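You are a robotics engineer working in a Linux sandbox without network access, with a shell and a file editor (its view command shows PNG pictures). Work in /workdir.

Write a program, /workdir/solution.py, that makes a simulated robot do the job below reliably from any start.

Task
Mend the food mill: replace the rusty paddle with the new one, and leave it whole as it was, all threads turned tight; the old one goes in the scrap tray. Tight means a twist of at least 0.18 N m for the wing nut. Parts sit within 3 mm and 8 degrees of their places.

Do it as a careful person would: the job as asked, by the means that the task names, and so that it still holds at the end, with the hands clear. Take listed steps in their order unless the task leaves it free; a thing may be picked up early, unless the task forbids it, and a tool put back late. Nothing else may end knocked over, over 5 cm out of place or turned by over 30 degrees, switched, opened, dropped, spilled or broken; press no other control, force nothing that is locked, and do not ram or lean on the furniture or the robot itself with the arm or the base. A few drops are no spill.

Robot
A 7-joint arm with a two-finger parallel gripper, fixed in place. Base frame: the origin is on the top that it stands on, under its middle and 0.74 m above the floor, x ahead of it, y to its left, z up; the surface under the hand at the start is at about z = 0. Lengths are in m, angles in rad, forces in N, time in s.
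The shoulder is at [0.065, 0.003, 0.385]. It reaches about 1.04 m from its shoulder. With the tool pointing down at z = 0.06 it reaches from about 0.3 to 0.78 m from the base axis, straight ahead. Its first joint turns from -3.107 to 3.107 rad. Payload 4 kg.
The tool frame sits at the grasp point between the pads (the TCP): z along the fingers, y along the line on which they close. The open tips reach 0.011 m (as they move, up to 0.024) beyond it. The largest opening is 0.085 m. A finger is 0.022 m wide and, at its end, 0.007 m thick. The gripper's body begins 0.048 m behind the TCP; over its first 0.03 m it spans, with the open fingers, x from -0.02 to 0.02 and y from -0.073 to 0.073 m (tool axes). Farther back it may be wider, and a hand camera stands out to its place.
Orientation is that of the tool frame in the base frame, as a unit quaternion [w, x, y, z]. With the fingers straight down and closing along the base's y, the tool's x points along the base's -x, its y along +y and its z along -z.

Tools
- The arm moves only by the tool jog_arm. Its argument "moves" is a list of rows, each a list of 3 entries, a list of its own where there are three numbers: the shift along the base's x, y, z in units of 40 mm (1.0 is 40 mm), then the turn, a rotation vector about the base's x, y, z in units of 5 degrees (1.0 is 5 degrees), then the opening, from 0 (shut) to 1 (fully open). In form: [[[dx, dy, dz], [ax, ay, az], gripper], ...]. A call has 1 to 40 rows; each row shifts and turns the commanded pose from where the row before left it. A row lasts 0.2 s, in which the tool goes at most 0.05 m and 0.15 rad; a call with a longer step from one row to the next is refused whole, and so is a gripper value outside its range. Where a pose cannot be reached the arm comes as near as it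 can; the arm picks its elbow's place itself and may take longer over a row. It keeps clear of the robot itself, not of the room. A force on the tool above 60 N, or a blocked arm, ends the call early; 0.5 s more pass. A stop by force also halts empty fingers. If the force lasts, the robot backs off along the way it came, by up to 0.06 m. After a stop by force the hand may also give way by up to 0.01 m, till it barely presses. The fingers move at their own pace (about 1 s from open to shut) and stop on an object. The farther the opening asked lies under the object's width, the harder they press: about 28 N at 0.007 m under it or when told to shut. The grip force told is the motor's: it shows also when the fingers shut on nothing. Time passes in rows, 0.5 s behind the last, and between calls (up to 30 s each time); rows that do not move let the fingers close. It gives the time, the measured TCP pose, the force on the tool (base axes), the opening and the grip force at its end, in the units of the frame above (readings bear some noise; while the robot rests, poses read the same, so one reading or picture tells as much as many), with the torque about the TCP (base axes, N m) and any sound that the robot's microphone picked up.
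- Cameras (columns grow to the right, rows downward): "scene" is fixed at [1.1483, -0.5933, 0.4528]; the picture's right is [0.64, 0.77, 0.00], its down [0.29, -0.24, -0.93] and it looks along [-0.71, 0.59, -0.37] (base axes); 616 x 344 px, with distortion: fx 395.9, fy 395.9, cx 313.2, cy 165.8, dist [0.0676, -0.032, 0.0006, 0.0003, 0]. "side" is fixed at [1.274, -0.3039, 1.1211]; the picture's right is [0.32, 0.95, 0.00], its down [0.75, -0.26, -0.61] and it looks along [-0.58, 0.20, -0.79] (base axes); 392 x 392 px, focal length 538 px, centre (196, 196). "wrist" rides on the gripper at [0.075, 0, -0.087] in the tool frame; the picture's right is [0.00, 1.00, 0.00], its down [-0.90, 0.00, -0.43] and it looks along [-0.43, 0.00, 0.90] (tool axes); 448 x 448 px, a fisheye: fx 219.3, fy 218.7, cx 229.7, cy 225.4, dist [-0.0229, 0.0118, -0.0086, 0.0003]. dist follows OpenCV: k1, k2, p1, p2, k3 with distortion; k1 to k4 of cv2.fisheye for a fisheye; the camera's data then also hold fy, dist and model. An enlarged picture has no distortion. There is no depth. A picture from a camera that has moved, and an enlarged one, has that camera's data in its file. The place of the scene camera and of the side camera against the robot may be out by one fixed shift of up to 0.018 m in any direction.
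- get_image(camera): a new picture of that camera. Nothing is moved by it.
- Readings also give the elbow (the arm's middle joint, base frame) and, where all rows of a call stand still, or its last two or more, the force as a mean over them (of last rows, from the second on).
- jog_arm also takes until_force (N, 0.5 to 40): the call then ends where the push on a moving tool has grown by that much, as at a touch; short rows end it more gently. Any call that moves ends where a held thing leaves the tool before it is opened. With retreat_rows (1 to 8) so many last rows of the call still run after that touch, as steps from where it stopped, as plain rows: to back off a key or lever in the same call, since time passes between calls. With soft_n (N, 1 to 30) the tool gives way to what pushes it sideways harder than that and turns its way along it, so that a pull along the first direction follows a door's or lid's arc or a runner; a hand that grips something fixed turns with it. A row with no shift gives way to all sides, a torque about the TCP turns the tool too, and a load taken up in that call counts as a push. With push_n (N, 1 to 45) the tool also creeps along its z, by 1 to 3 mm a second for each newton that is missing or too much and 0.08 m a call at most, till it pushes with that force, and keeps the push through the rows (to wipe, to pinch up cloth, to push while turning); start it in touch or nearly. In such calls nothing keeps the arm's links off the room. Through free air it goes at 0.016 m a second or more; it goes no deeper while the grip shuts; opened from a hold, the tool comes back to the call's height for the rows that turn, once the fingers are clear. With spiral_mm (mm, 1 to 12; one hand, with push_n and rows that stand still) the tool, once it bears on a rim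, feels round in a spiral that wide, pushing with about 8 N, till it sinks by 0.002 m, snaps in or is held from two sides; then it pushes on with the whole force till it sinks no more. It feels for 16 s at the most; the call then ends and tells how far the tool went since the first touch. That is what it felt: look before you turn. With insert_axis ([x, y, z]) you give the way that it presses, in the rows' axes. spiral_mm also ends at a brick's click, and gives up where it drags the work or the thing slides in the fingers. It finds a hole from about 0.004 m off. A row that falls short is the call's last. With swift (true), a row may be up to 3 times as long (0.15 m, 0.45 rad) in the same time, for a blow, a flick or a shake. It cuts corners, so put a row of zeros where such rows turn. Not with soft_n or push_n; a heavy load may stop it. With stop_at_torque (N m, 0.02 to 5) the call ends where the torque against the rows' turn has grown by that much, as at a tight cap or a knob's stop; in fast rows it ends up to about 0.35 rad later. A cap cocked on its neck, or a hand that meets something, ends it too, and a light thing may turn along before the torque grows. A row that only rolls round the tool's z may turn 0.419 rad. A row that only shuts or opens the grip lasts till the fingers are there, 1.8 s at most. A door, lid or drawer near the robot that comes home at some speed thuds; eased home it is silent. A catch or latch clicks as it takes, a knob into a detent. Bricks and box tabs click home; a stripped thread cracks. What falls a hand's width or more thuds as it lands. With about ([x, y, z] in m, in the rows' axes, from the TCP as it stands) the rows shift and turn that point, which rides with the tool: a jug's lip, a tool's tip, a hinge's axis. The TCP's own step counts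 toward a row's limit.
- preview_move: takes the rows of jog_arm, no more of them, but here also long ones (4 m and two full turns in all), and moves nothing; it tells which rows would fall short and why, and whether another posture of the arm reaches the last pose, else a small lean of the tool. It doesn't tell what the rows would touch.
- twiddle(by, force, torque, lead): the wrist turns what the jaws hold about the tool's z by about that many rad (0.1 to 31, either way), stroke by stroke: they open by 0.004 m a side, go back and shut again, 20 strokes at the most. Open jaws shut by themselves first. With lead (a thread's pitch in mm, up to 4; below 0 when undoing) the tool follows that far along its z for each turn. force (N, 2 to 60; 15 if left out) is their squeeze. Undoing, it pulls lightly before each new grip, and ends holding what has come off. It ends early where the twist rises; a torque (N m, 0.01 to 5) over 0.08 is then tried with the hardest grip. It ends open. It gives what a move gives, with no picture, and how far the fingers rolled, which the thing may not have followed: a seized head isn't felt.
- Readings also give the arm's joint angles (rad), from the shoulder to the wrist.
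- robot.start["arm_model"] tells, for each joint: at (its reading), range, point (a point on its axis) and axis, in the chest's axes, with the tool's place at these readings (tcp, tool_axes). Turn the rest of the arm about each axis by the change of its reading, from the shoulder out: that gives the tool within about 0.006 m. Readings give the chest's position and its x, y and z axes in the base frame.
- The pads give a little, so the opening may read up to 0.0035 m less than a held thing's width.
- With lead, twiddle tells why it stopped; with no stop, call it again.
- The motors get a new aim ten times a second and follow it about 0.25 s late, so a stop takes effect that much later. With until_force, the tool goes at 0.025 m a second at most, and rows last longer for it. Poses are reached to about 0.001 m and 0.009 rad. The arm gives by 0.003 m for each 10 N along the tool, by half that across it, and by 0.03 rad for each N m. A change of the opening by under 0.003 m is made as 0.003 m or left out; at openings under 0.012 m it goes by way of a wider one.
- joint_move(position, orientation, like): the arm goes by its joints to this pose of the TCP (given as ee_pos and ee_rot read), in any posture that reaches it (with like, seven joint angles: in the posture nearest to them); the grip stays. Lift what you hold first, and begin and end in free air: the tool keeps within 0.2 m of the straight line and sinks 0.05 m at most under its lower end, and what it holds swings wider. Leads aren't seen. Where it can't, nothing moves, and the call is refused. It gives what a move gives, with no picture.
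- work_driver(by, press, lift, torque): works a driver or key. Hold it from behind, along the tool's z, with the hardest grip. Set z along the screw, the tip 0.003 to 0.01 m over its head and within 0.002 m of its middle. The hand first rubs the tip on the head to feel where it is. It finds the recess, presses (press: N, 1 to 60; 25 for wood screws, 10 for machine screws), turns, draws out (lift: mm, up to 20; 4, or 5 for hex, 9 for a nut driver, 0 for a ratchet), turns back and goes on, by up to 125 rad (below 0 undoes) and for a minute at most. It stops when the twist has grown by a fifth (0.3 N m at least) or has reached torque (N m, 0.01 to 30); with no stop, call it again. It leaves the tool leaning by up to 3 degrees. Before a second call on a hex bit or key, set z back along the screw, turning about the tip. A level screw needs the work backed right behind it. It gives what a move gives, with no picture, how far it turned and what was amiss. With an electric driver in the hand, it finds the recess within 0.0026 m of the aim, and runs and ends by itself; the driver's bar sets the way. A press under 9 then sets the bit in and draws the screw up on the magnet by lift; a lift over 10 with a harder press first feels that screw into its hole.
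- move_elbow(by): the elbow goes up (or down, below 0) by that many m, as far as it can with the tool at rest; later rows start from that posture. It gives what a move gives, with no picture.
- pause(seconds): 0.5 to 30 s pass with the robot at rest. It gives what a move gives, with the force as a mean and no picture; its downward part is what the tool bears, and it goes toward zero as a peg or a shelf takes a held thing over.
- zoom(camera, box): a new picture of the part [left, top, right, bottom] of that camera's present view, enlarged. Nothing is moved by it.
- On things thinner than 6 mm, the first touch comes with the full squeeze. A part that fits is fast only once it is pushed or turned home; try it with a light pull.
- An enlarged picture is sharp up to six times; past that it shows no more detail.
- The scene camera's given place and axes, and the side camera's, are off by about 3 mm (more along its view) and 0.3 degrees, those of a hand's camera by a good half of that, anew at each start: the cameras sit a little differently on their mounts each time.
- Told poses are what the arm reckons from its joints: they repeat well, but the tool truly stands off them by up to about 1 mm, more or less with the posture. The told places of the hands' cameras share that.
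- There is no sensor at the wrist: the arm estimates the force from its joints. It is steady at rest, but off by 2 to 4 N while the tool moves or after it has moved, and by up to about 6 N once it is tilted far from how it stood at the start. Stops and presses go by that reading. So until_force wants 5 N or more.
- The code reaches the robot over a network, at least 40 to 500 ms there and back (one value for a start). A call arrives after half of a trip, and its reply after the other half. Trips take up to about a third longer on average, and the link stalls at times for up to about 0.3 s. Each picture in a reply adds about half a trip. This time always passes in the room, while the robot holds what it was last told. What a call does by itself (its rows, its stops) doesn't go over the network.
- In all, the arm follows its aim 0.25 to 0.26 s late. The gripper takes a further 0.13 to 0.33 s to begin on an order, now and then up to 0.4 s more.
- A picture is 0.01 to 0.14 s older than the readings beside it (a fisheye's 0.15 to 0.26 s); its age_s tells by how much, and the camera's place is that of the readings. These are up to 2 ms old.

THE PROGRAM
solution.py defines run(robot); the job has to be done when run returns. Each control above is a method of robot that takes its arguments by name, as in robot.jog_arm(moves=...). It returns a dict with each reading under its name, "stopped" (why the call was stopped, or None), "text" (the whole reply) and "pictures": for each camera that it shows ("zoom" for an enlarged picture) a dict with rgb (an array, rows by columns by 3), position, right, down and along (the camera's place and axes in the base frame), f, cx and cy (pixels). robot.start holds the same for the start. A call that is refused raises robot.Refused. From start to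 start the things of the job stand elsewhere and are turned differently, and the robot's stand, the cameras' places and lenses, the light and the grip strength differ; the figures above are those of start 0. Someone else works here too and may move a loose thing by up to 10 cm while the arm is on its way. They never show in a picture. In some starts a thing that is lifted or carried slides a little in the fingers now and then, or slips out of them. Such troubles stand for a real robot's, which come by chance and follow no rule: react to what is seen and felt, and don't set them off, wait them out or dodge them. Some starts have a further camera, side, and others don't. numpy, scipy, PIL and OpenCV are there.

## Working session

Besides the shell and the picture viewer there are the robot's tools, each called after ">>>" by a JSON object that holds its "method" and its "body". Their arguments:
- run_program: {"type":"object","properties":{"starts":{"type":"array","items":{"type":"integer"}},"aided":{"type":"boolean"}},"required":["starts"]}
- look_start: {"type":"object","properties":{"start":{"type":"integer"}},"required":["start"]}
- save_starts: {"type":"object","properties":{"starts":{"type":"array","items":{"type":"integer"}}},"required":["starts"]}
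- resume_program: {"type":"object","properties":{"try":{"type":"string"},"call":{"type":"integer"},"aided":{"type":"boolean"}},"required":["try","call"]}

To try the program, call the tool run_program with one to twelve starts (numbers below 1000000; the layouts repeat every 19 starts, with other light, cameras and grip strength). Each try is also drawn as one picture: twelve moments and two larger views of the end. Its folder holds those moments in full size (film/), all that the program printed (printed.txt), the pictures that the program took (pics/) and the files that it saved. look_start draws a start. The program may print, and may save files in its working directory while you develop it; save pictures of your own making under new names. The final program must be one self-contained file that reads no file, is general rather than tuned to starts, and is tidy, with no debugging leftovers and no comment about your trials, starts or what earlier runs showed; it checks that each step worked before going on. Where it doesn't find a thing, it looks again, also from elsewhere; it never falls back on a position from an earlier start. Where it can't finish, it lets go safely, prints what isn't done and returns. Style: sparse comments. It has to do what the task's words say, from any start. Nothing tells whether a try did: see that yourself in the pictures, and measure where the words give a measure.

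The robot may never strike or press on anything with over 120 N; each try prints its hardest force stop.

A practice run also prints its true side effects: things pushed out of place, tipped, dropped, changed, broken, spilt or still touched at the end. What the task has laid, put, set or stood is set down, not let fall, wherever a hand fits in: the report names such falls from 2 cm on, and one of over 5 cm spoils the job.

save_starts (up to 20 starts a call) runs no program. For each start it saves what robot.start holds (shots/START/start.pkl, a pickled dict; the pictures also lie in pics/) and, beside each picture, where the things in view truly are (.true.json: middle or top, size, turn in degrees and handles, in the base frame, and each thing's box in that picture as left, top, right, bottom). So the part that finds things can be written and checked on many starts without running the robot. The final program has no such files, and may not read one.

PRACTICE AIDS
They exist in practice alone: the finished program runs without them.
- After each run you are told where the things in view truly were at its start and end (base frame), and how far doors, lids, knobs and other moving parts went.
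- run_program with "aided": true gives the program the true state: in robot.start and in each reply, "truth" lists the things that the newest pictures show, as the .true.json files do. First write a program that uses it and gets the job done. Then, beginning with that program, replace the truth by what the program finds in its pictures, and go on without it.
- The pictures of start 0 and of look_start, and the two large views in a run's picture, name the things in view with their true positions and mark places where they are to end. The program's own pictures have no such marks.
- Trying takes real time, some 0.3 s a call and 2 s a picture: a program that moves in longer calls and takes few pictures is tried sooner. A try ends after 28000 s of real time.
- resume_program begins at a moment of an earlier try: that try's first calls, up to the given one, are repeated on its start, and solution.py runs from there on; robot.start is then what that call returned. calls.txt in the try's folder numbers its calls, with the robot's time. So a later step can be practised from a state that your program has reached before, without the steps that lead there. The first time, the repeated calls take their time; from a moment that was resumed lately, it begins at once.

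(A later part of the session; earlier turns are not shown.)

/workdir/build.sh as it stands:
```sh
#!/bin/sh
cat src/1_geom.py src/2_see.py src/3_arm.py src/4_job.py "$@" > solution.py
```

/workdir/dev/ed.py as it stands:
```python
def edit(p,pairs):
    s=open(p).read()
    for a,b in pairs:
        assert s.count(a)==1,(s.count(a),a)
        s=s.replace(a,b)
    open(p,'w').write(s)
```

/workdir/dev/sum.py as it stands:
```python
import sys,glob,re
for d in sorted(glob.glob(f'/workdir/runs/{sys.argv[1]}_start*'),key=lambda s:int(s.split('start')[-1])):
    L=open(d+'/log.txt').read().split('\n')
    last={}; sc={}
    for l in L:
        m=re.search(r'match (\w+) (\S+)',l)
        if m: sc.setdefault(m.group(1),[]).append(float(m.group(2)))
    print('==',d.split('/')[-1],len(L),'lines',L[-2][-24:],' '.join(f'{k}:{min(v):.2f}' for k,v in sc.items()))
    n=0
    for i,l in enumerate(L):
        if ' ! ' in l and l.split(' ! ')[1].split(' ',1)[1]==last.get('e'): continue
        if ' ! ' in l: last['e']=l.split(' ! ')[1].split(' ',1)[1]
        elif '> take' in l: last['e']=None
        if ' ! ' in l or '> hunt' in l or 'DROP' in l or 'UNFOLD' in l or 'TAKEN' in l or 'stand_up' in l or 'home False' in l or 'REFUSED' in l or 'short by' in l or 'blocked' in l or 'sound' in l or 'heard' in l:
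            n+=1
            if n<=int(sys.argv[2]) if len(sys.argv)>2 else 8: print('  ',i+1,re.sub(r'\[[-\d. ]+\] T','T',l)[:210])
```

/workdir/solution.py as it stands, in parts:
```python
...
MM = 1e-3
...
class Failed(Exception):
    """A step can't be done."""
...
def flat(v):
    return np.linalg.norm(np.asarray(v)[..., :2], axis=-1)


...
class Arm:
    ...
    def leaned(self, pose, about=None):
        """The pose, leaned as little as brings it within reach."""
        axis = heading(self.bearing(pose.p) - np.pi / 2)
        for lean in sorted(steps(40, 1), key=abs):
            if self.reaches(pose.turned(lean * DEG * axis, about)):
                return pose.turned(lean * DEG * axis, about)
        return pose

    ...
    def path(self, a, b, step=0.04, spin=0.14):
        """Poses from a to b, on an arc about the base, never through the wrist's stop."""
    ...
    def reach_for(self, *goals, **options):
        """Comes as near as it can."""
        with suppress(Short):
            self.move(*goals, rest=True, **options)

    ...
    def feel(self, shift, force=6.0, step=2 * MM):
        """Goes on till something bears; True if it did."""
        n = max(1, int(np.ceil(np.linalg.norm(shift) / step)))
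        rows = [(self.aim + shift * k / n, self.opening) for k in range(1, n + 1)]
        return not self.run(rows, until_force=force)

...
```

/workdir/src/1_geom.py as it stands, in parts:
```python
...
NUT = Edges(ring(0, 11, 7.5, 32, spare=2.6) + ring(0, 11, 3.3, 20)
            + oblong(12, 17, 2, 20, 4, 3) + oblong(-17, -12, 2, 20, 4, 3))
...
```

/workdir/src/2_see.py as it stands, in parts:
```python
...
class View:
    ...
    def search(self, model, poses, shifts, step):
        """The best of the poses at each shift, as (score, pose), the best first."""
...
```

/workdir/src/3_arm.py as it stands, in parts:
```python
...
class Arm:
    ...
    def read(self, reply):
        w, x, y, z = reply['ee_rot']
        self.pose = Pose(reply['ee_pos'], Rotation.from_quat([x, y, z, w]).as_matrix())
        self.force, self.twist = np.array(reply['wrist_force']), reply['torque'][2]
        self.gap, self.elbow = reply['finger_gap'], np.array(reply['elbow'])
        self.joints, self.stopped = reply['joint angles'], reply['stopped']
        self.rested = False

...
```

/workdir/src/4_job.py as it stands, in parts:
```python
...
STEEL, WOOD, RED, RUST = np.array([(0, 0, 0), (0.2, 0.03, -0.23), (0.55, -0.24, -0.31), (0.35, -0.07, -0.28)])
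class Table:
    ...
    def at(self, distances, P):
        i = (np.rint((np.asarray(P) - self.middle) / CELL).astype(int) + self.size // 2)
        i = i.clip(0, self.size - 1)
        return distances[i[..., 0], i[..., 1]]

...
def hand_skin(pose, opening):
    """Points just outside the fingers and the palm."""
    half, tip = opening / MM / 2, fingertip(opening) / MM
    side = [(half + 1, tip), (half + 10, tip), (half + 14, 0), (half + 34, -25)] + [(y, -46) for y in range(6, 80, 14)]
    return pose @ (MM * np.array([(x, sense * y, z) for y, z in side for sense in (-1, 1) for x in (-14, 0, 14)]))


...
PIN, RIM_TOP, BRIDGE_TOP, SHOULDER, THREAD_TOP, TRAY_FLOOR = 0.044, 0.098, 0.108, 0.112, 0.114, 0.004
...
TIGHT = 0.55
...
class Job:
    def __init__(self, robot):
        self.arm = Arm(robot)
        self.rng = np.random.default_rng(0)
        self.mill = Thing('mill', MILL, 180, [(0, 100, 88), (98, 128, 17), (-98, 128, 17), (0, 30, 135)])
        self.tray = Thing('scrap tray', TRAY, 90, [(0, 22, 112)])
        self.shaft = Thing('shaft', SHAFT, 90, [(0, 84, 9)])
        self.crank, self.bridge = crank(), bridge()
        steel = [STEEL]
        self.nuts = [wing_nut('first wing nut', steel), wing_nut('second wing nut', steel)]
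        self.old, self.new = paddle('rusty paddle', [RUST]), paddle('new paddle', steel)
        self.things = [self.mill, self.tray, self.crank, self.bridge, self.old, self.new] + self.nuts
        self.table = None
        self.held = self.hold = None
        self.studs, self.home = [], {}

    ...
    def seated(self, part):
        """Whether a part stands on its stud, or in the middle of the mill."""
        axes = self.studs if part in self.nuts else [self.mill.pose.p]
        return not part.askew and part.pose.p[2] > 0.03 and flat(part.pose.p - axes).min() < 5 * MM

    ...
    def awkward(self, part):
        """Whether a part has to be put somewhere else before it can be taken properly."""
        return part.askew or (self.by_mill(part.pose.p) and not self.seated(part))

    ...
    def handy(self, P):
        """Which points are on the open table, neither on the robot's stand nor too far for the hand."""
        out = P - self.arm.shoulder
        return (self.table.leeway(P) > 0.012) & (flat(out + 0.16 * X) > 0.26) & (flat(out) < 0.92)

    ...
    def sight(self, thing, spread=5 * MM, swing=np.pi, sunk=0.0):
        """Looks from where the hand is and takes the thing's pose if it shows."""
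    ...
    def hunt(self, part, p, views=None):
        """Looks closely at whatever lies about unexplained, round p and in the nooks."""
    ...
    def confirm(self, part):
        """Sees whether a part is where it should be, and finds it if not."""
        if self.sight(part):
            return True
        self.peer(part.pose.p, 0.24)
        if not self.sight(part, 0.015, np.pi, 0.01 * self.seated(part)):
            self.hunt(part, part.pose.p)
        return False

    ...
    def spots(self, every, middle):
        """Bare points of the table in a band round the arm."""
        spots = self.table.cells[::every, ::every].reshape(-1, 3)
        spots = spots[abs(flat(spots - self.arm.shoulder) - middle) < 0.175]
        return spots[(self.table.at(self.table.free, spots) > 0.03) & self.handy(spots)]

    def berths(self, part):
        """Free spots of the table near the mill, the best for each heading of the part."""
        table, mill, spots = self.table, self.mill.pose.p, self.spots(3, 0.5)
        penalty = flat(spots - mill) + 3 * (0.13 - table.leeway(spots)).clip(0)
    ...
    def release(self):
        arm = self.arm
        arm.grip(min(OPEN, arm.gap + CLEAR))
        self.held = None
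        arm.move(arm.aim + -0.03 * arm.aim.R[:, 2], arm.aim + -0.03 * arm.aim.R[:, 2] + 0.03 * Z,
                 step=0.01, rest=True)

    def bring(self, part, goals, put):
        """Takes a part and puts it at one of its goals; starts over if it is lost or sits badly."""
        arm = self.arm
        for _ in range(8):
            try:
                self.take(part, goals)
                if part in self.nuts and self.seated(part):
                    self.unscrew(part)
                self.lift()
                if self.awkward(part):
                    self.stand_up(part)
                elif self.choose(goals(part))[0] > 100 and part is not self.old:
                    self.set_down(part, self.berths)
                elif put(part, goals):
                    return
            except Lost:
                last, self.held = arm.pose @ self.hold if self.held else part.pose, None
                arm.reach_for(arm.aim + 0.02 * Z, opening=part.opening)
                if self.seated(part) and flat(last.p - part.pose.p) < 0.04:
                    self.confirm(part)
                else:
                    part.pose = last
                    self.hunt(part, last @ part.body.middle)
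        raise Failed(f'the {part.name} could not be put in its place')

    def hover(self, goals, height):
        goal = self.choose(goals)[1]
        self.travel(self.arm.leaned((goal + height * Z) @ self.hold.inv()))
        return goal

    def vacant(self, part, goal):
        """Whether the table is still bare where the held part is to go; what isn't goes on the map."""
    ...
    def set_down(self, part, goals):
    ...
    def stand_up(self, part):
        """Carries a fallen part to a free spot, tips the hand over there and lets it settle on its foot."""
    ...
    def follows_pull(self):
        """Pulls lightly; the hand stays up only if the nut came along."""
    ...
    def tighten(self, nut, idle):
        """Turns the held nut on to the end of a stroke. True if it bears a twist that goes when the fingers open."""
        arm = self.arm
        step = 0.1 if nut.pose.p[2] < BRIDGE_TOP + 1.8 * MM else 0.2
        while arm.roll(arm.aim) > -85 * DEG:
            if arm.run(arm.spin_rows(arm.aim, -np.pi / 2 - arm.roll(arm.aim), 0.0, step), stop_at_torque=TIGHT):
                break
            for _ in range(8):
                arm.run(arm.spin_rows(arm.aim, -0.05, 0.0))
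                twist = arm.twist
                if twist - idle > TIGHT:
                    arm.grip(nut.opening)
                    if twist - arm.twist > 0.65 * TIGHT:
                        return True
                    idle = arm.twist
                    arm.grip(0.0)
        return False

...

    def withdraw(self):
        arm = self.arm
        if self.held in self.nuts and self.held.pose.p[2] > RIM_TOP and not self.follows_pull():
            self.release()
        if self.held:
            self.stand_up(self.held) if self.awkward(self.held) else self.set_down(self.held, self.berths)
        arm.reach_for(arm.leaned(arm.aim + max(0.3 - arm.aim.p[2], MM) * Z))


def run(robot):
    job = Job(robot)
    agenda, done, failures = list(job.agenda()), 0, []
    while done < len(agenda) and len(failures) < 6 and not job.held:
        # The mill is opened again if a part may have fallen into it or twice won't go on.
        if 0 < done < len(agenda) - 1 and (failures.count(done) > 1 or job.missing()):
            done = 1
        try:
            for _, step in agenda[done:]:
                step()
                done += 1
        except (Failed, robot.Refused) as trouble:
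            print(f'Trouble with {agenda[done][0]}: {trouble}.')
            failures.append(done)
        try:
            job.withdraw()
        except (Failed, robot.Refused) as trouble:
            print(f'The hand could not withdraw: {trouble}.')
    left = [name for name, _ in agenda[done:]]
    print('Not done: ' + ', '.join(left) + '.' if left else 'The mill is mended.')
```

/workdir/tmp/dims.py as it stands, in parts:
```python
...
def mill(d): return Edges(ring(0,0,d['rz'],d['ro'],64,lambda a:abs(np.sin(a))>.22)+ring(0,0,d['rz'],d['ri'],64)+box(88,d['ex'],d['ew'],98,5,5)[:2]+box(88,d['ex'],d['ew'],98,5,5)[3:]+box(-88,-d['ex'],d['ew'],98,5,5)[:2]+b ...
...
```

```bash
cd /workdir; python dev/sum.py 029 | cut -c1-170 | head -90
```

```text
== 029_start52 540 lines  576 1148.3] end; cpu 45 MILL:0.74 TRAY:0.51 NUT:0.65 CRANK:0.64 PADDLE:0.60 BRIDGE:0.56 SHAFT:0.81
   15 [  24   47.6] > hunt new paddle
== 029_start53 588 lines  627 1263.2] end; cpu 64 MILL:0.69 TRAY:0.57 NUT:0.63 CRANK:0.60 PADDLE:0.61 BRIDGE:0.51 SHAFT:0.76
   15 [  25   49.8] > hunt new paddle
   331 [ 339  661.7] ! lift Lost it slipped out of the fingers
   332 [ 340  663.1] > hunt first wing nut
   348 [ 359  700.5]     jog_arm {} n 26 [359.8 135.9 164.2] F T 0.09 gap 0.0 | stopped in row 14: the held thing left the tool; the commanded pose is now the measured on
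   349 [ 359  700.5] ! screw Lost it slipped out of the fingers
   350 [ 360  701.9] > hunt first wing nut
   458 [ 483  952.6] ! lift Lost it slipped out of the fingers
   459 [ 484  954.0] > hunt second wing nut
== 029_start54 540 lines  573 1036.5] end; cpu 44 MILL:0.75 TRAY:0.61 NUT:0.68 CRANK:0.67 PADDLE:0.66 BRIDGE:0.62 SHAFT:0.81
   15 [  24   41.8] > hunt new paddle
== 029_start55 567 lines  615 1331.0] end; cpu 65 MILL:0.79 TRAY:0.75 NUT:0.67 CRANK:0.69 PADDLE:0.03 BRIDGE:0.62 SHAFT:0.88
   15 [  24   51.9] > hunt new paddle
   280 [ 311  642.4] > hunt new paddle
   535 [ 580 1257.5] ! lift Lost it slipped out of the fingers
   536 [ 581 1259.0] > hunt crank
== 029_start56 542 lines  591 1135.0] end; cpu 49 MILL:0.78 TRAY:0.56 NUT:0.66 CRANK:0.72 PADDLE:0.68 BRIDGE:0.07 SHAFT:0.80
   15 [  24   45.8] > hunt new paddle
   301 [ 328  599.3] > hunt bridge
== 029_start57 559 lines  592 1042.6] end; cpu 45 MILL:0.72 TRAY:0.54 NUT:0.64 CRANK:0.64 PADDLE:0.56 BRIDGE:0.64 SHAFT:0.62
   15 [  24   42.1] > hunt new paddle
== 029_start58 550 lines  594 1215.8] end; cpu 46 MILL:0.74 TRAY:0.47 NUT:0.67 CRANK:0.69 PADDLE:0.51 BRIDGE:0.63 SHAFT:0.81
   15 [  26   53.7] > hunt new paddle
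   231 [ 273  536.1] ! lift Lost it slipped out of the fingers
== 029_start59 545 lines  604 1162.1] end; cpu 51 MILL:0.73 TRAY:0.71 NUT:0.63 CRANK:0.58 PADDLE:0.55 BRIDGE:0.55 SHAFT:0.78
   15 [  24   46.3] > hunt new paddle
   302 [ 337  622.5] > hunt bridge
== 029_start60 539 lines  560 1018.8] end; cpu 44 MILL:0.74 TRAY:0.64 NUT:0.63 CRANK:0.64 PADDLE:0.61 BRIDGE:0.60 SHAFT:0.81
   15 [  24   43.5] > hunt new paddle
== 029_start61 579 lines  644 1358.5] end; cpu 80 MILL:0.73 TRAY:0.58 NUT:0.74 CRANK:0.20 PADDLE:0.63 BRIDGE:0.60 SHAFT:0.73
   15 [  24   50.9] > hunt new paddle
   29 [  41   93.1] ! lift Lost it slipped out of the fingers
   32 [  45   98.9] > hunt crank
   45 [  71  174.4] > stand_up crank
   50 [  79  202.5] > hunt crank
== 029_start62 589 lines  621 1317.1] end; cpu 59 MILL:0.74 TRAY:0.73 NUT:0.08 CRANK:0.66 PADDLE:0.64 BRIDGE:0.66 SHAFT:0.86
   15 [  25   53.3] > hunt new paddle
   342 [ 357  724.1] ! screw Lost it slipped out of the fingers
   343 [ 358  726.1] > hunt first wing nut
   457 [ 483 1005.5]     jog_arm {} n 27 [521.9 188.5 166.7] F T -0.01 gap 0.0 | stopped in row 5: the held thing left the tool; the commanded pose is now the measured on
   458 [ 483 1005.5] ! screw Lost it slipped out of the fingers
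   459 [ 484 1007.0] > hunt second wing nut
== 029_start67 555 lines  585 1051.0] end; cpu 51 MILL:0.79 TRAY:0.62 NUT:0.72 CRANK:0.73 PADDLE:0.71 BRIDGE:0.61 SHAFT:0.87
   15 [  26   45.1] > hunt new paddle
   331 [ 341  583.1] ! lift Lost it slipped out of the fingers
   332 [ 342  584.3] > hunt first wing nut
```

View /workdir/runs/029_start61/film.png

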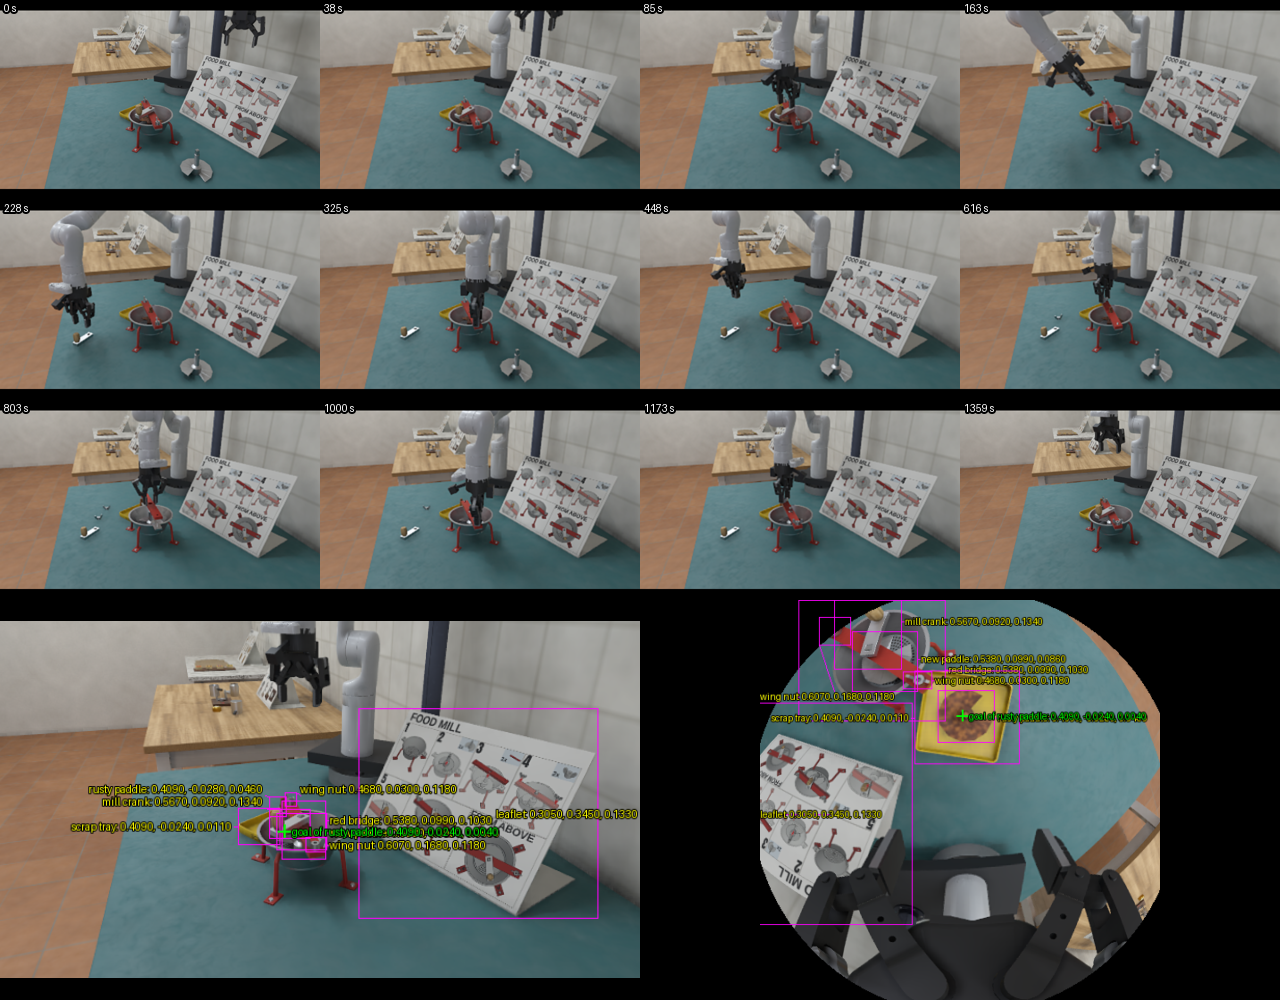

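```bash
cd /workdir && cat > dev/tight.py <<'E'
import re,glob,sys,numpy as np
for d in sorted(glob.glob(f'runs/{sys.argv[1]}_start*')):
    L=open(d+'/log.txt').read().split('\n'); out=[]
    for i,l in enumerate(L):
        if i>2 and 'grip 46' in l and 'jog_arm {} n 1 ' in L[i-1] and '> regrip' not in L[i-1]:
            t=float(re.search(r' T (\S+)',L[i-1]).group(1)); t0=float(re.search(r' T (\S+)',l).group(1))
            z=re.search(r'match NUT \S+ \(\S+,\S+,(\S+) ',L[i+1])
            out.append(f"{t-t0:.2f}@{z.group(1) if z else '-'}")
    snd={m.group(0)[:70] for l in L for m in [re.search(r'(sound|heard).*',l)] if m}
    print(d[5:],out,snd or '')
E
python dev/tight.py 029; grep -n "Lost" -B3 -A5 runs/029_start58/log.txt | cut -c1-170
```

```text
029_start52 ['0.64@108.5', '0.55@108.4'] 
029_start53 ['0.73@108.3', '0.58@108.3'] {'heard: thud'}
029_start54 ['0.81@108.4', '0.64@108.5'] 
029_start55 ['0.69@108.4', '0.49@108.4'] 
029_start56 ['0.68@108.4', '0.43@108.7'] 
029_start57 ['0.31@-', '0.73@108.5', '0.64@108.2'] 
029_start58 ['0.48@108.2', '0.72@108.0'] 
029_start59 ['0.51@108.3', '0.76@108.8'] 
029_start60 ['0.60@108.5', '0.71@108.5'] 
029_start61 ['0.38@108.4', '0.94@109.0'] 
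029_start62 ['0.60@108.6', '0.63@108.6'] {'heard: thud'}
029_start67 ['0.68@108.5', '0.61@108.6'] 
228-[ 272  533.7]   grip 0 gap 28.0 F [ 0.7  0.6 -0.6] T 0.34 j [-0.44  0.89 -0.1   1.45  0.1   0.81 -0.48]
229-[ 272  533.7] > lift 
230-[ 273  536.1]     jog_arm {} n 10 [ 574.2 -204.3  159.3] F [-0.5  1.7 -0.5] T -0.09 gap 0.0 | stopped in row 9: the held thing left the tool; the commanded pose is no
231:[ 273  536.1] ! lift Lost it slipped out of the fingers
232-[ 275  537.5]   match BRIDGE 0.70 (573.0,-204.2,97.8 y135.0 t0.2) pic 60
233-[ 275  537.5] > take bridge
234-[ 275  537.5]   plan ('(0.0,0.0,25.5 y180.0 t180.0)', 57)
235-[ 277  540.0]   match BRIDGE 0.72 (573.0,-204.1,97.8 y135.0 t0.1) pic 61
236-[ 278  542.3]   settled [ 0.34  0.24 -0.  ] [ 0.06 -0.15 -0.06] at (573.0,-204.1,147.3 y-45.0 t180.0) roll -23
```

```bash
cd /workdir && python - <<'E'
import re
for s,which in ((57,0),(61,0),(56,1)):
    L=open(f'runs/029_start{s}/log.txt').read().split('\n')
    idx=[i for i,l in enumerate(L) if i>2 and 'grip 46' in l and 'jog_arm {} n 1 ' in L[i-1] and '> regrip' not in L[i-1]]
    i=idx[which]; print('==',s)
    for l in L[i-9:i+(12 if s==57 else 2)]: print(re.sub(r' j \[.*','',l)[:150])
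E
```

```text
== 57
[ 418  729.1]   grip 0 gap 16.1 F [-2.1  1.8 -0.4] T -0.01
[ 419  736.5]     jog_arm {'stop_at_torque': 0.55} n 32 [467.8 -29.3 134.3] F [-2.   4.5 -1.8] T -0.05 gap 15.6 |  | 
[ 419  736.5] > regrip first wing nut
[ 420  738.5]   grip 46 gap 45.5 F [-0.3  1.3 -1.8] T -0.13
[ 422  742.5]   settled [-0.12 -0.19  0.  ] [-0.24  0.09  0.27] at (468.0,-30.3,133.5 y85.8 t180.0) roll 90
[ 423  742.5]   match NUT 0.82 (468.1,-30.1,108.5 y-116.2 t0.4) pic 97
[ 424  744.6]   grip 0 gap 16.1 F [-0.9  0.2 -1.3] T -0.13
[ 425  755.0]     jog_arm {'stop_at_torque': 0.55} n 32 [467.9 -30.9 135.6] F [-2.3  1.4 -1.9] T 0.19 gap 15.1 | stopped in row 32: the torque grew by
[ 426  755.8]     jog_arm {} n 1 [467.9 -30.8 135.7] F [-0.8  1.2 -1. ] T 0.5 gap 15.6 |  | 
[ 427  757.4]   grip 46 gap 46.3 F [ 0.1  0.6 -0.4] T 0.19
[ 428  759.1]   grip 0 gap 15.6 F [-0.1  0.4  0.2] T 0.39
[ 429  759.9]     jog_arm {} n 1 [467.8 -30.7 135.7] F [ 0.6 -0.5 -0.1] T 0.44 gap 15.6 |  | 
[ 430  760.7]     jog_arm {} n 1 [467.9 -30.6 135.8] F [1.  0.3 0.2] T 0.47 gap 15.6 |  | 
[ 431  761.5]     jog_arm {} n 1 [467.9 -30.6 135.8] F [ 0.   0.2 -0.7] T 0.42 gap 16.1 |  | 
[ 432  762.2]     jog_arm {} n 1 [467.9 -30.5 135.8] F [-0.2  0.1 -1. ] T 0.42 gap 16.1 |  | 
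[ 433  763.0]     jog_arm {} n 1 [467.8 -30.5 135.8] F [ 0.7  0.5 -0.7] T 0.43 gap 16.1 |  | 
[ 434  763.8]     jog_arm {} n 1 [467.8 -30.4 135.8] F [ 0.8  0.1 -1.5] T 0.52 gap 16.1 |  | 
[ 435  764.5]     jog_arm {} n 1 [467.9 -30.4 135.8] F [ 1.5 -0.1 -2.6] T 0.59 gap 16.1 |  | 
[ 435  764.5] > regrip first wing nut
[ 436  766.1]   grip 46 gap 46.0 F [ 0.9  1.  -2.4] T 0.08
[ 438  770.1]   settled [ 0.28  0.31 -0.5 ] [-0.28  0.23  0.11] at (468.0,-30.3,133.5 y65.1 t180.0) roll 69
== 61
[ 496 1045.5]   grip 0 gap 15.7 F [-1.9 -0.6  0.8] T 0.11
[ 497 1053.6]     jog_arm {'stop_at_torque': 0.55} n 32 [606.5 167.8 135.4] F [-4.6 -3.3  6. ] T 0.48 gap 15.0 |  | 
[ 497 1053.6] > regrip first wing nut
[ 498 1055.8]   grip 46 gap 46.5 F [-1.8 -0.6  0.8] T 0.35
[ 500 1060.7]   settled [0.13 0.5  0.1 ] [-0.32 -0.05 -0.1 ] at (607.1,168.2,133.5 y107.1 t180.0) roll 90
[ 501 1060.7]   match NUT 0.92 (607.3,168.5,108.6 y-50.4 t0.3) pic 117
[ 502 1063.4]   grip 0 gap 15.7 F [-3.7 -0.6 -1.2] T -0.03
[ 503 1065.6]     jog_arm {'stop_at_torque': 0.55} n 32 [606.1 168.6 133.8] F [-1.1 -0.3  1.7] T 0.19 gap 16.1 | stopped in row 4: the torque grew by 
[ 504 1066.7]     jog_arm {} n 1 [606.1 168.6 133.9] F [-0.1  0.   0.8] T 0.56 gap 16.1 |  | 
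[ 505 1068.5]   grip 46 gap 46.5 F [-0.9  0.1  0.9] T 0.18
[ 507 1069.5]   match NUT 0.83 (607.4,168.4,108.4 y116.6 t0.2) pic 118
== 56
[ 553 1063.9]   grip 46 gap 45.9 F [-1.1  1.9  0.8] T -0.05
[ 556 1071.0]   settled [ 0.52 -0.06 -0.4 ] [-0.05 -0.22  0.11] at (256.1,453.5,133.5 y156.3 t180.0) roll 90
[ 557 1071.0]   match NUT 0.80 (256.1,454.0,108.3 y-0.5 t0.2) pic 120
[ 558 1073.4]   grip 0 gap 15.8 F [1.1 1.5 1.8] T -0.17
[ 559 1081.1]     jog_arm {'stop_at_torque': 0.55} n 32 [256.3 454.  133.5] F [ 1.  -1.6  2.4] T -0.19 gap 15.8 | stopped in row 32: the torque grew b
[ 560 1082.0]     jog_arm {} n 1 [256.3 454.  133.7] F [ 2.7 -2.5  3.8] T 0.02 gap 15.8 |  | 
[ 561 1082.9]     jog_arm {} n 1 [256.2 454.1 133.7] F [ 4.6 -2.   0.8] T 0.04 gap 15.8 |  | 
[ 562 1083.8]     jog_arm {} n 1 [256.1 454.1 133.8] F [ 3.2 -1.4 -0.4] T 0.29 gap 15.8 |  | 
[ 563 1084.7]     jog_arm {} n 1 [256.1 454.1 133.8] F [ 2.5 -2.3  2.7] T 0.38 gap 16.5 |  | 
[ 564 1086.4]   grip 46 gap 46.5 F [ 2.5 -2.1  1.6] T -0.05
[ 566 1087.3]   match NUT 0.86 (255.9,453.8,108.7 y5.9 t0.2) pic 121
```

```bash
cd /workdir && python - <<'E'
import re,glob,numpy as np
D=[];F=[];crack=0
for f in glob.glob('runs/02[4789]_start*/log.txt'):
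    L=open(f).read().split('\n')
    crack+=sum('crack' in l for l in L)
    for i,l in enumerate(L[:-5]):
        if "stop_at_torque" in l and '> regrip' in L[i+1] and 'grip 46' in L[i+2]:
            z=[re.search(r'match NUT \S+ \(\S+,\S+,(\S+) ',k) for k in L[i+3:i+6]]; z=[float(m.group(1)) for m in z if m]
            if z and z[0]>109.6: D.append(float(re.search(r' T (\S+)',l).group(1))-float(re.search(r' T (\S+)',L[i+2]).group(1)))
        if i>2 and 'grip 46' in l and 'jog_arm {} n 1 ' in L[i-1] and 'match NUT' in L[i+1]:
            F.append(float(re.search(r' T (\S+)',L[i-1]).group(1))-float(re.search(r' T (\S+)',l).group(1)))
D=np.array(D);F=np.array(F)
print(len(D),D.mean().round(3),D.std().round(3),np.percentile(D,[0,1,50,90,99,100]).round(2))
print(len(F),np.percentile(F,[0,5,25,50,75,95,100]).round(2),'cracks',crack)
E
```

```text
649 0.02 0.076 [-0.25 -0.17  0.02  0.12  0.21  0.3 ]
84 [0.36 0.44 0.56 0.64 0.73 0.84 0.98] cracks 0
```

```bash
cd /workdir && python - <<'E'
import sys; sys.path.insert(0,'dev')
from ed import edit
edit('src/4_job.py',[
('''twist - arm.twist > 0.65 * TIGHT''','''twist - arm.twist > 0.75 * TIGHT'''),
('''        """Takes a part and puts it at one of its goals; starts over if it is lost or sits badly."""
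        arm = self.arm
''','''        """Takes a part and puts it at one of its goals; starts over if it is lost or sits badly."""
'''),
('''            except Lost:
                last, self.held = arm.pose @ self.hold if self.held else part.pose, None
                arm.reach_for(arm.aim + 0.02 * Z, opening=part.opening)
                if self.seated(part) and flat(last.p - part.pose.p) < 0.04:
                    self.confirm(part)
                else:
                    part.pose = last
                    self.hunt(part, last @ part.body.middle)
        raise Failed(f'the {part.name} could not be put in its place')
''','''            except Lost:
                self.recover(part)
        raise Failed(f'the {part.name} could not be put in its place')

    def recover(self, part):
        print(f'The {part.name} slipped out of the fingers.')
        arm = self.arm
        last = arm.pose @ self.hold if self.held else part.pose or arm.pose
        self.held = None
        arm.reach_for(arm.aim + 0.02 * Z, opening=part.opening)
        if part.pose and self.seated(part) and flat(last.p - part.pose.p) < 0.04:
            self.confirm(part)
        else:
            part.pose = last
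            self.hunt(part, last @ part.body.middle)
'''),
('''        if not self.sight(part, 0.015, np.pi, 0.01 * self.seated(part)):
            self.hunt(part, part.pose.p)''','''        if not self.sight(part, 0.015, np.pi, 0.01 * self.seated(part)):
            print(f'The {part.name} is not where it was left.')
            self.hunt(part, part.pose.p)'''),
('''        """Turns the held nut on to the end of a stroke. True if it bears a twist that goes when the fingers open."""''',
 '''        """Turns the nut to the end of a stroke. True if it bears a twist that goes when the fingers open."""'''),
('''    def withdraw(self):
        arm = self.arm
        if self.held in self.nuts and self.held.pose.p[2] > RIM_TOP and not self.follows_pull():
            self.release()
        if self.held:
            self.stand_up(self.held) if self.awkward(self.held) else self.set_down(self.held, self.berths)
        arm.reach_for(arm.leaned(arm.aim + max(0.3 - arm.aim.p[2], MM) * Z))
''','''    def withdraw(self):
        """Puts down what the hand holds, at worst right where it is, and lifts the hand clear."""
        arm, part = self.arm, self.held
        with suppress(Failed):
            if part in self.nuts and part.pose.p[2] > RIM_TOP and not self.follows_pull():
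                self.release()
            elif part and self.awkward(part):
                self.stand_up(part)
            elif part:
                self.set_down(part, self.berths)
        if self.held:
            with suppress(Lost):
                if arm.gap > 3 * MM:
                    arm.feel((0.025 - arm.aim.p[2]) * Z, 9, 4 * MM)
            self.release()
        arm.reach_for(arm.leaned(arm.aim + max(0.3 - arm.aim.p[2], MM) * Z))
'''),
('''    while done < len(agenda) and len(failures) < 6 and not job.held:''','''    troubles = Failed, robot.Refused, ValueError
    while done < len(agenda) and len(failures) < 6:'''),
('''        except (Failed, robot.Refused) as trouble:
            print(f'Trouble''','''        except troubles as trouble:
            print(f'Trouble'''),
('''        except (Failed, robot.Refused) as trouble:
            print(f'The hand could not withdraw: {trouble}.')
''','''        except troubles as trouble:
            print(f'The hand could not withdraw: {trouble}.')
            if job.held:
                break
'''),
('''        steel = [STEEL]
''','''        steel = [STEEL]  # shared: the nuts show what steel looks like in this light
'''),
])
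E
./build.sh && python dev/lint.py && grep -n "#" solution.py | cut -c1-130 && python -c "import solution" && sed -n '/^    def agenda/,$p' solution.py
```

```text
unused local tray_spots {'part'}
undefined set()
long [(906, 119)] lines 1788
33:# Geometry
115:# Edge models, in mm, with the origin under each part's axis
247:# Vision
544:# Motion
754:# The table and the things on it
924:# The job
942:        steel = [STEEL]  # shared: the nuts show what steel looks like in this light
950:    # Getting about
1065:    # Looking
1282:    # Choosing places and grasps
1379:    # Taking and placing
1602:    # The wing nuts
1692:    # The whole of it
1771:        # The mill is opened again if a part may have fallen into it or twice won't go on.
    def agenda(self):
        yield 'finding the mill and its parts', self.survey
        for part in [self.crank, *self.nuts, self.bridge]:
            yield f'the {part.name} off', lambda p=part: self.take_off(p)
        yield 'the rusty paddle into the scrap tray', self.scrap_old
        yield 'missing parts out of the bowl', self.gather
        yield 'the new paddle in', lambda: self.bring(self.new, self.homes, self.fit)
        yield 'the bridge on', lambda: self.bring(self.bridge, self.homes, self.fit)
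        for nut in self.nuts:
            yield f'the {nut.name} tight', lambda n=nut: self.bring(n, self.stud_tops, self.screw)
        yield 'the crank on', self.mount_crank
        yield 'a last look at the scrap tray', self.review

    def withdraw(self):
        """Puts down what the hand holds, at worst right where it is, and lifts the hand clear."""
        arm, part = self.arm, self.held
        with suppress(Failed):
            if part in self.nuts and part.pose.p[2] > RIM_TOP and not self.follows_pull():
                self.release()
            elif part and self.awkward(part):
                self.stand_up(part)
            elif part:
                self.set_down(part, self.berths)
        if self.held:
            with suppress(Lost):
                if arm.gap > 3 * MM:
                    arm.feel((0.025 - arm.aim.p[2]) * Z, 9, 4 * MM)
            self.release()
        arm.reach_for(arm.leaned(arm.aim + max(0.3 - arm.aim.p[2], MM) * Z))


def run(robot):
    job = Job(robot)
    agenda, done, failures = list(job.agenda()), 0, []
    troubles = Failed, robot.Refused, ValueError
    while done < len(agenda) and len(failures) < 6:
        # The mill is opened again if a part may have fallen into it or twice won't go on.
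        if 0 < done < len(agenda) - 1 and (failures.count(done) > 1 or job.missing()):
            done = 1
        try:
            for _, step in agenda[done:]:
                step()
                done += 1
        except troubles as trouble:
            print(f'Trouble with {agenda[done][0]}: {trouble}.')
            failures.append(done)
        try:
            job.withdraw()
        except troubles as trouble:
            print(f'The hand could not withdraw: {trouble}.')
            if job.held:
                break
    left = [name for name, _ in agenda[done:]]
    print('Not done: ' + ', '.join(left) + '.' if left else 'The mill is mended.')
```

```bash
cd /workdir && python - <<'E'
import sys; sys.path.insert(0,'dev')
from ed import edit
edit('src/4_job.py',[
('''        spots = spots[abs(flat(spots - self.arm.shoulder) - middle) < 0.175]
        return spots[(self.table.at(self.table.free, spots) > 0.03) & self.handy(spots)]
''','''        spots = spots[abs(flat(spots - self.arm.shoulder) - middle) < 0.175]
        spots = spots[(self.table.at(self.table.free, spots) > 0.03) & self.handy(spots)]
        if not len(spots):
            raise Failed('there is no room on the table')
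        return spots
''')])
edit('src/3_arm.py',[
('''    side = [(half + 1, tip), (half + 10, tip), (half + 14, 0), (half + 34, -25)] + [(y, -46) for y in range(6, 80, 14)]
''','''    side = [(half + 1, tip), (half + 10, tip), (half + 14, 0), (half + 34, -25)]
    side += [(y, -46) for y in range(6, 80, 14)]
''')]) if 'side = [(half + 1' in open('src/3_arm.py').read() else edit('src/4_job.py',[
('''    side = [(half + 1, tip), (half + 10, tip), (half + 14, 0), (half + 34, -25)] + [(y, -46) for y in range(6, 80, 14)]
''','''    side = [(half + 1, tip), (half + 10, tip), (half + 14, 0), (half + 34, -25)]
    side += [(y, -46) for y in range(6, 80, 14)]
''')])
E
cat > dev/giveup.py <<'E'

_N = [0]
_which = {}
def _failing(name):
    f = getattr(Job, name)
    def g(self, *a, **k):
        if (self.mill.pose.p[1] > 0) == (name == 'seat') and _N[0] < 2:
            _N[0] += 1
            raise Failed('forced')
        return f(self, *a, **k)
    setattr(Job, name, g)
_failing('seat'); _failing('hover')
_ag = Job.agenda
Job.agenda = lambda self: list(_ag(self))[:2] + [('nothing', lambda: None)]
E
./build.sh && python dev/lint.py; ./build.sh dev/hooks.py dev/giveup.py
```

```text
unused local tray_spots {'part'}
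undefined set()
long [] lines 1792
```

>>> {"method": "run_program", "body": {"starts": [0,4]}}

```text
start 0: the program ran to its end; ended at 171 s after 92 calls; force stops 0; side effects: none; picture: runs/030_start0/film.png
truly, at the start (base frame, m): new paddle middle [0.462, 0.11, 0.042], turned -90.0 degrees; red bridge middle [0.537, -0.099, 0.103], turned 135.0 degrees; mill crank middle [0.545, -0.07, 0.135], turned 75.0 degrees; wing nut middle [0.607, -0.168, 0.118], turned 135.0 degrees; wing nut middle [0.468, -0.03, 0.118], turned 135.0 degrees; rusty paddle middle [0.537, -0.099, 0.086], turned 75.0 degrees; scrap top [0.66, -0.236, 0.004], turned -37.0 degrees
truly, at the end (base frame, m): new paddle middle [0.462, 0.11, 0.042], turned -90.0 degrees; red bridge middle [0.537, -0.099, 0.103], turned 135.0 degrees; mill crank middle [0.625, 0.123, 0.024], turned 150.0 degrees; wing nut middle [0.607, -0.168, 0.118], turned 135.0 degrees; wing nut middle [0.468, -0.03, 0.118], turned 135.0 degrees; rusty paddle middle [0.537, -0.099, 0.086], turned 75.0 degrees; scrap top [0.66, -0.236, 0.004], turned -37.0 degrees
Trouble with the crank off: forced.
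The crank slipped out of the fingers.
The mill is mended.

start 4: the program ran to its end; ended at 211 s after 103 calls; force stops 0; side effects: none; picture: runs/030_start4/film.png
truly, at the start (base frame, m): new paddle middle [0.647, 0.329, 0.042], turned 51.0 degrees; red bridge middle [0.537, 0.099, 0.103], turned 45.0 degrees; mill crank middle [0.566, 0.091, 0.135], turned -15.0 degrees; wing nut middle [0.468, 0.03, 0.118], turned 45.0 degrees; wing nut middle [0.607, 0.168, 0.118], turned 45.0 degrees; rusty paddle middle [0.537, 0.099, 0.086], turned -15.0 degrees; scrap top [0.409, -0.024, 0.004], turned 75.0 degrees; leaflet middle [0.305, 0.345, 0.133], turned 64.0 degrees; scrap tray middle [0.409, -0.024, 0.011], turned 75.0 degrees
truly, at the end (base frame, m): new paddle middle [0.647, 0.329, 0.042], turned 51.0 degrees; red bridge middle [0.537, 0.099, 0.103], turned 45.0 degrees; mill crank middle [0.643, -0.124, 0.024], turned 0.0 degrees; wing nut middle [0.468, 0.03, 0.118], turned 45.0 degrees; wing nut middle [0.607, 0.168, 0.118], turned 45.0 degrees; rusty paddle middle [0.537, 0.099, 0.086], turned -15.0 degrees; scrap top [0.409, -0.024, 0.004], turned 75.0 degrees; scrap tray middle [0.409, -0.024, 0.011], turned 75.0 degrees
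Trouble with the crank off: forced.
The crank is not where it was left.
The mill is mended.
```

```bash
cd /workdir && ./build.sh && python dev/lint.py && grep -c "_log\|open(\|pickle\|truth" solution.py; md5sum solution.py; mkdir -p old/src_031 && cp src/*.py solution.py old/src_031/
```

```text
unused local tray_spots {'part'}
undefined set()
long [] lines 1792
0
74bba1fe087f98a5b078c81ff77079a0  solution.py
```

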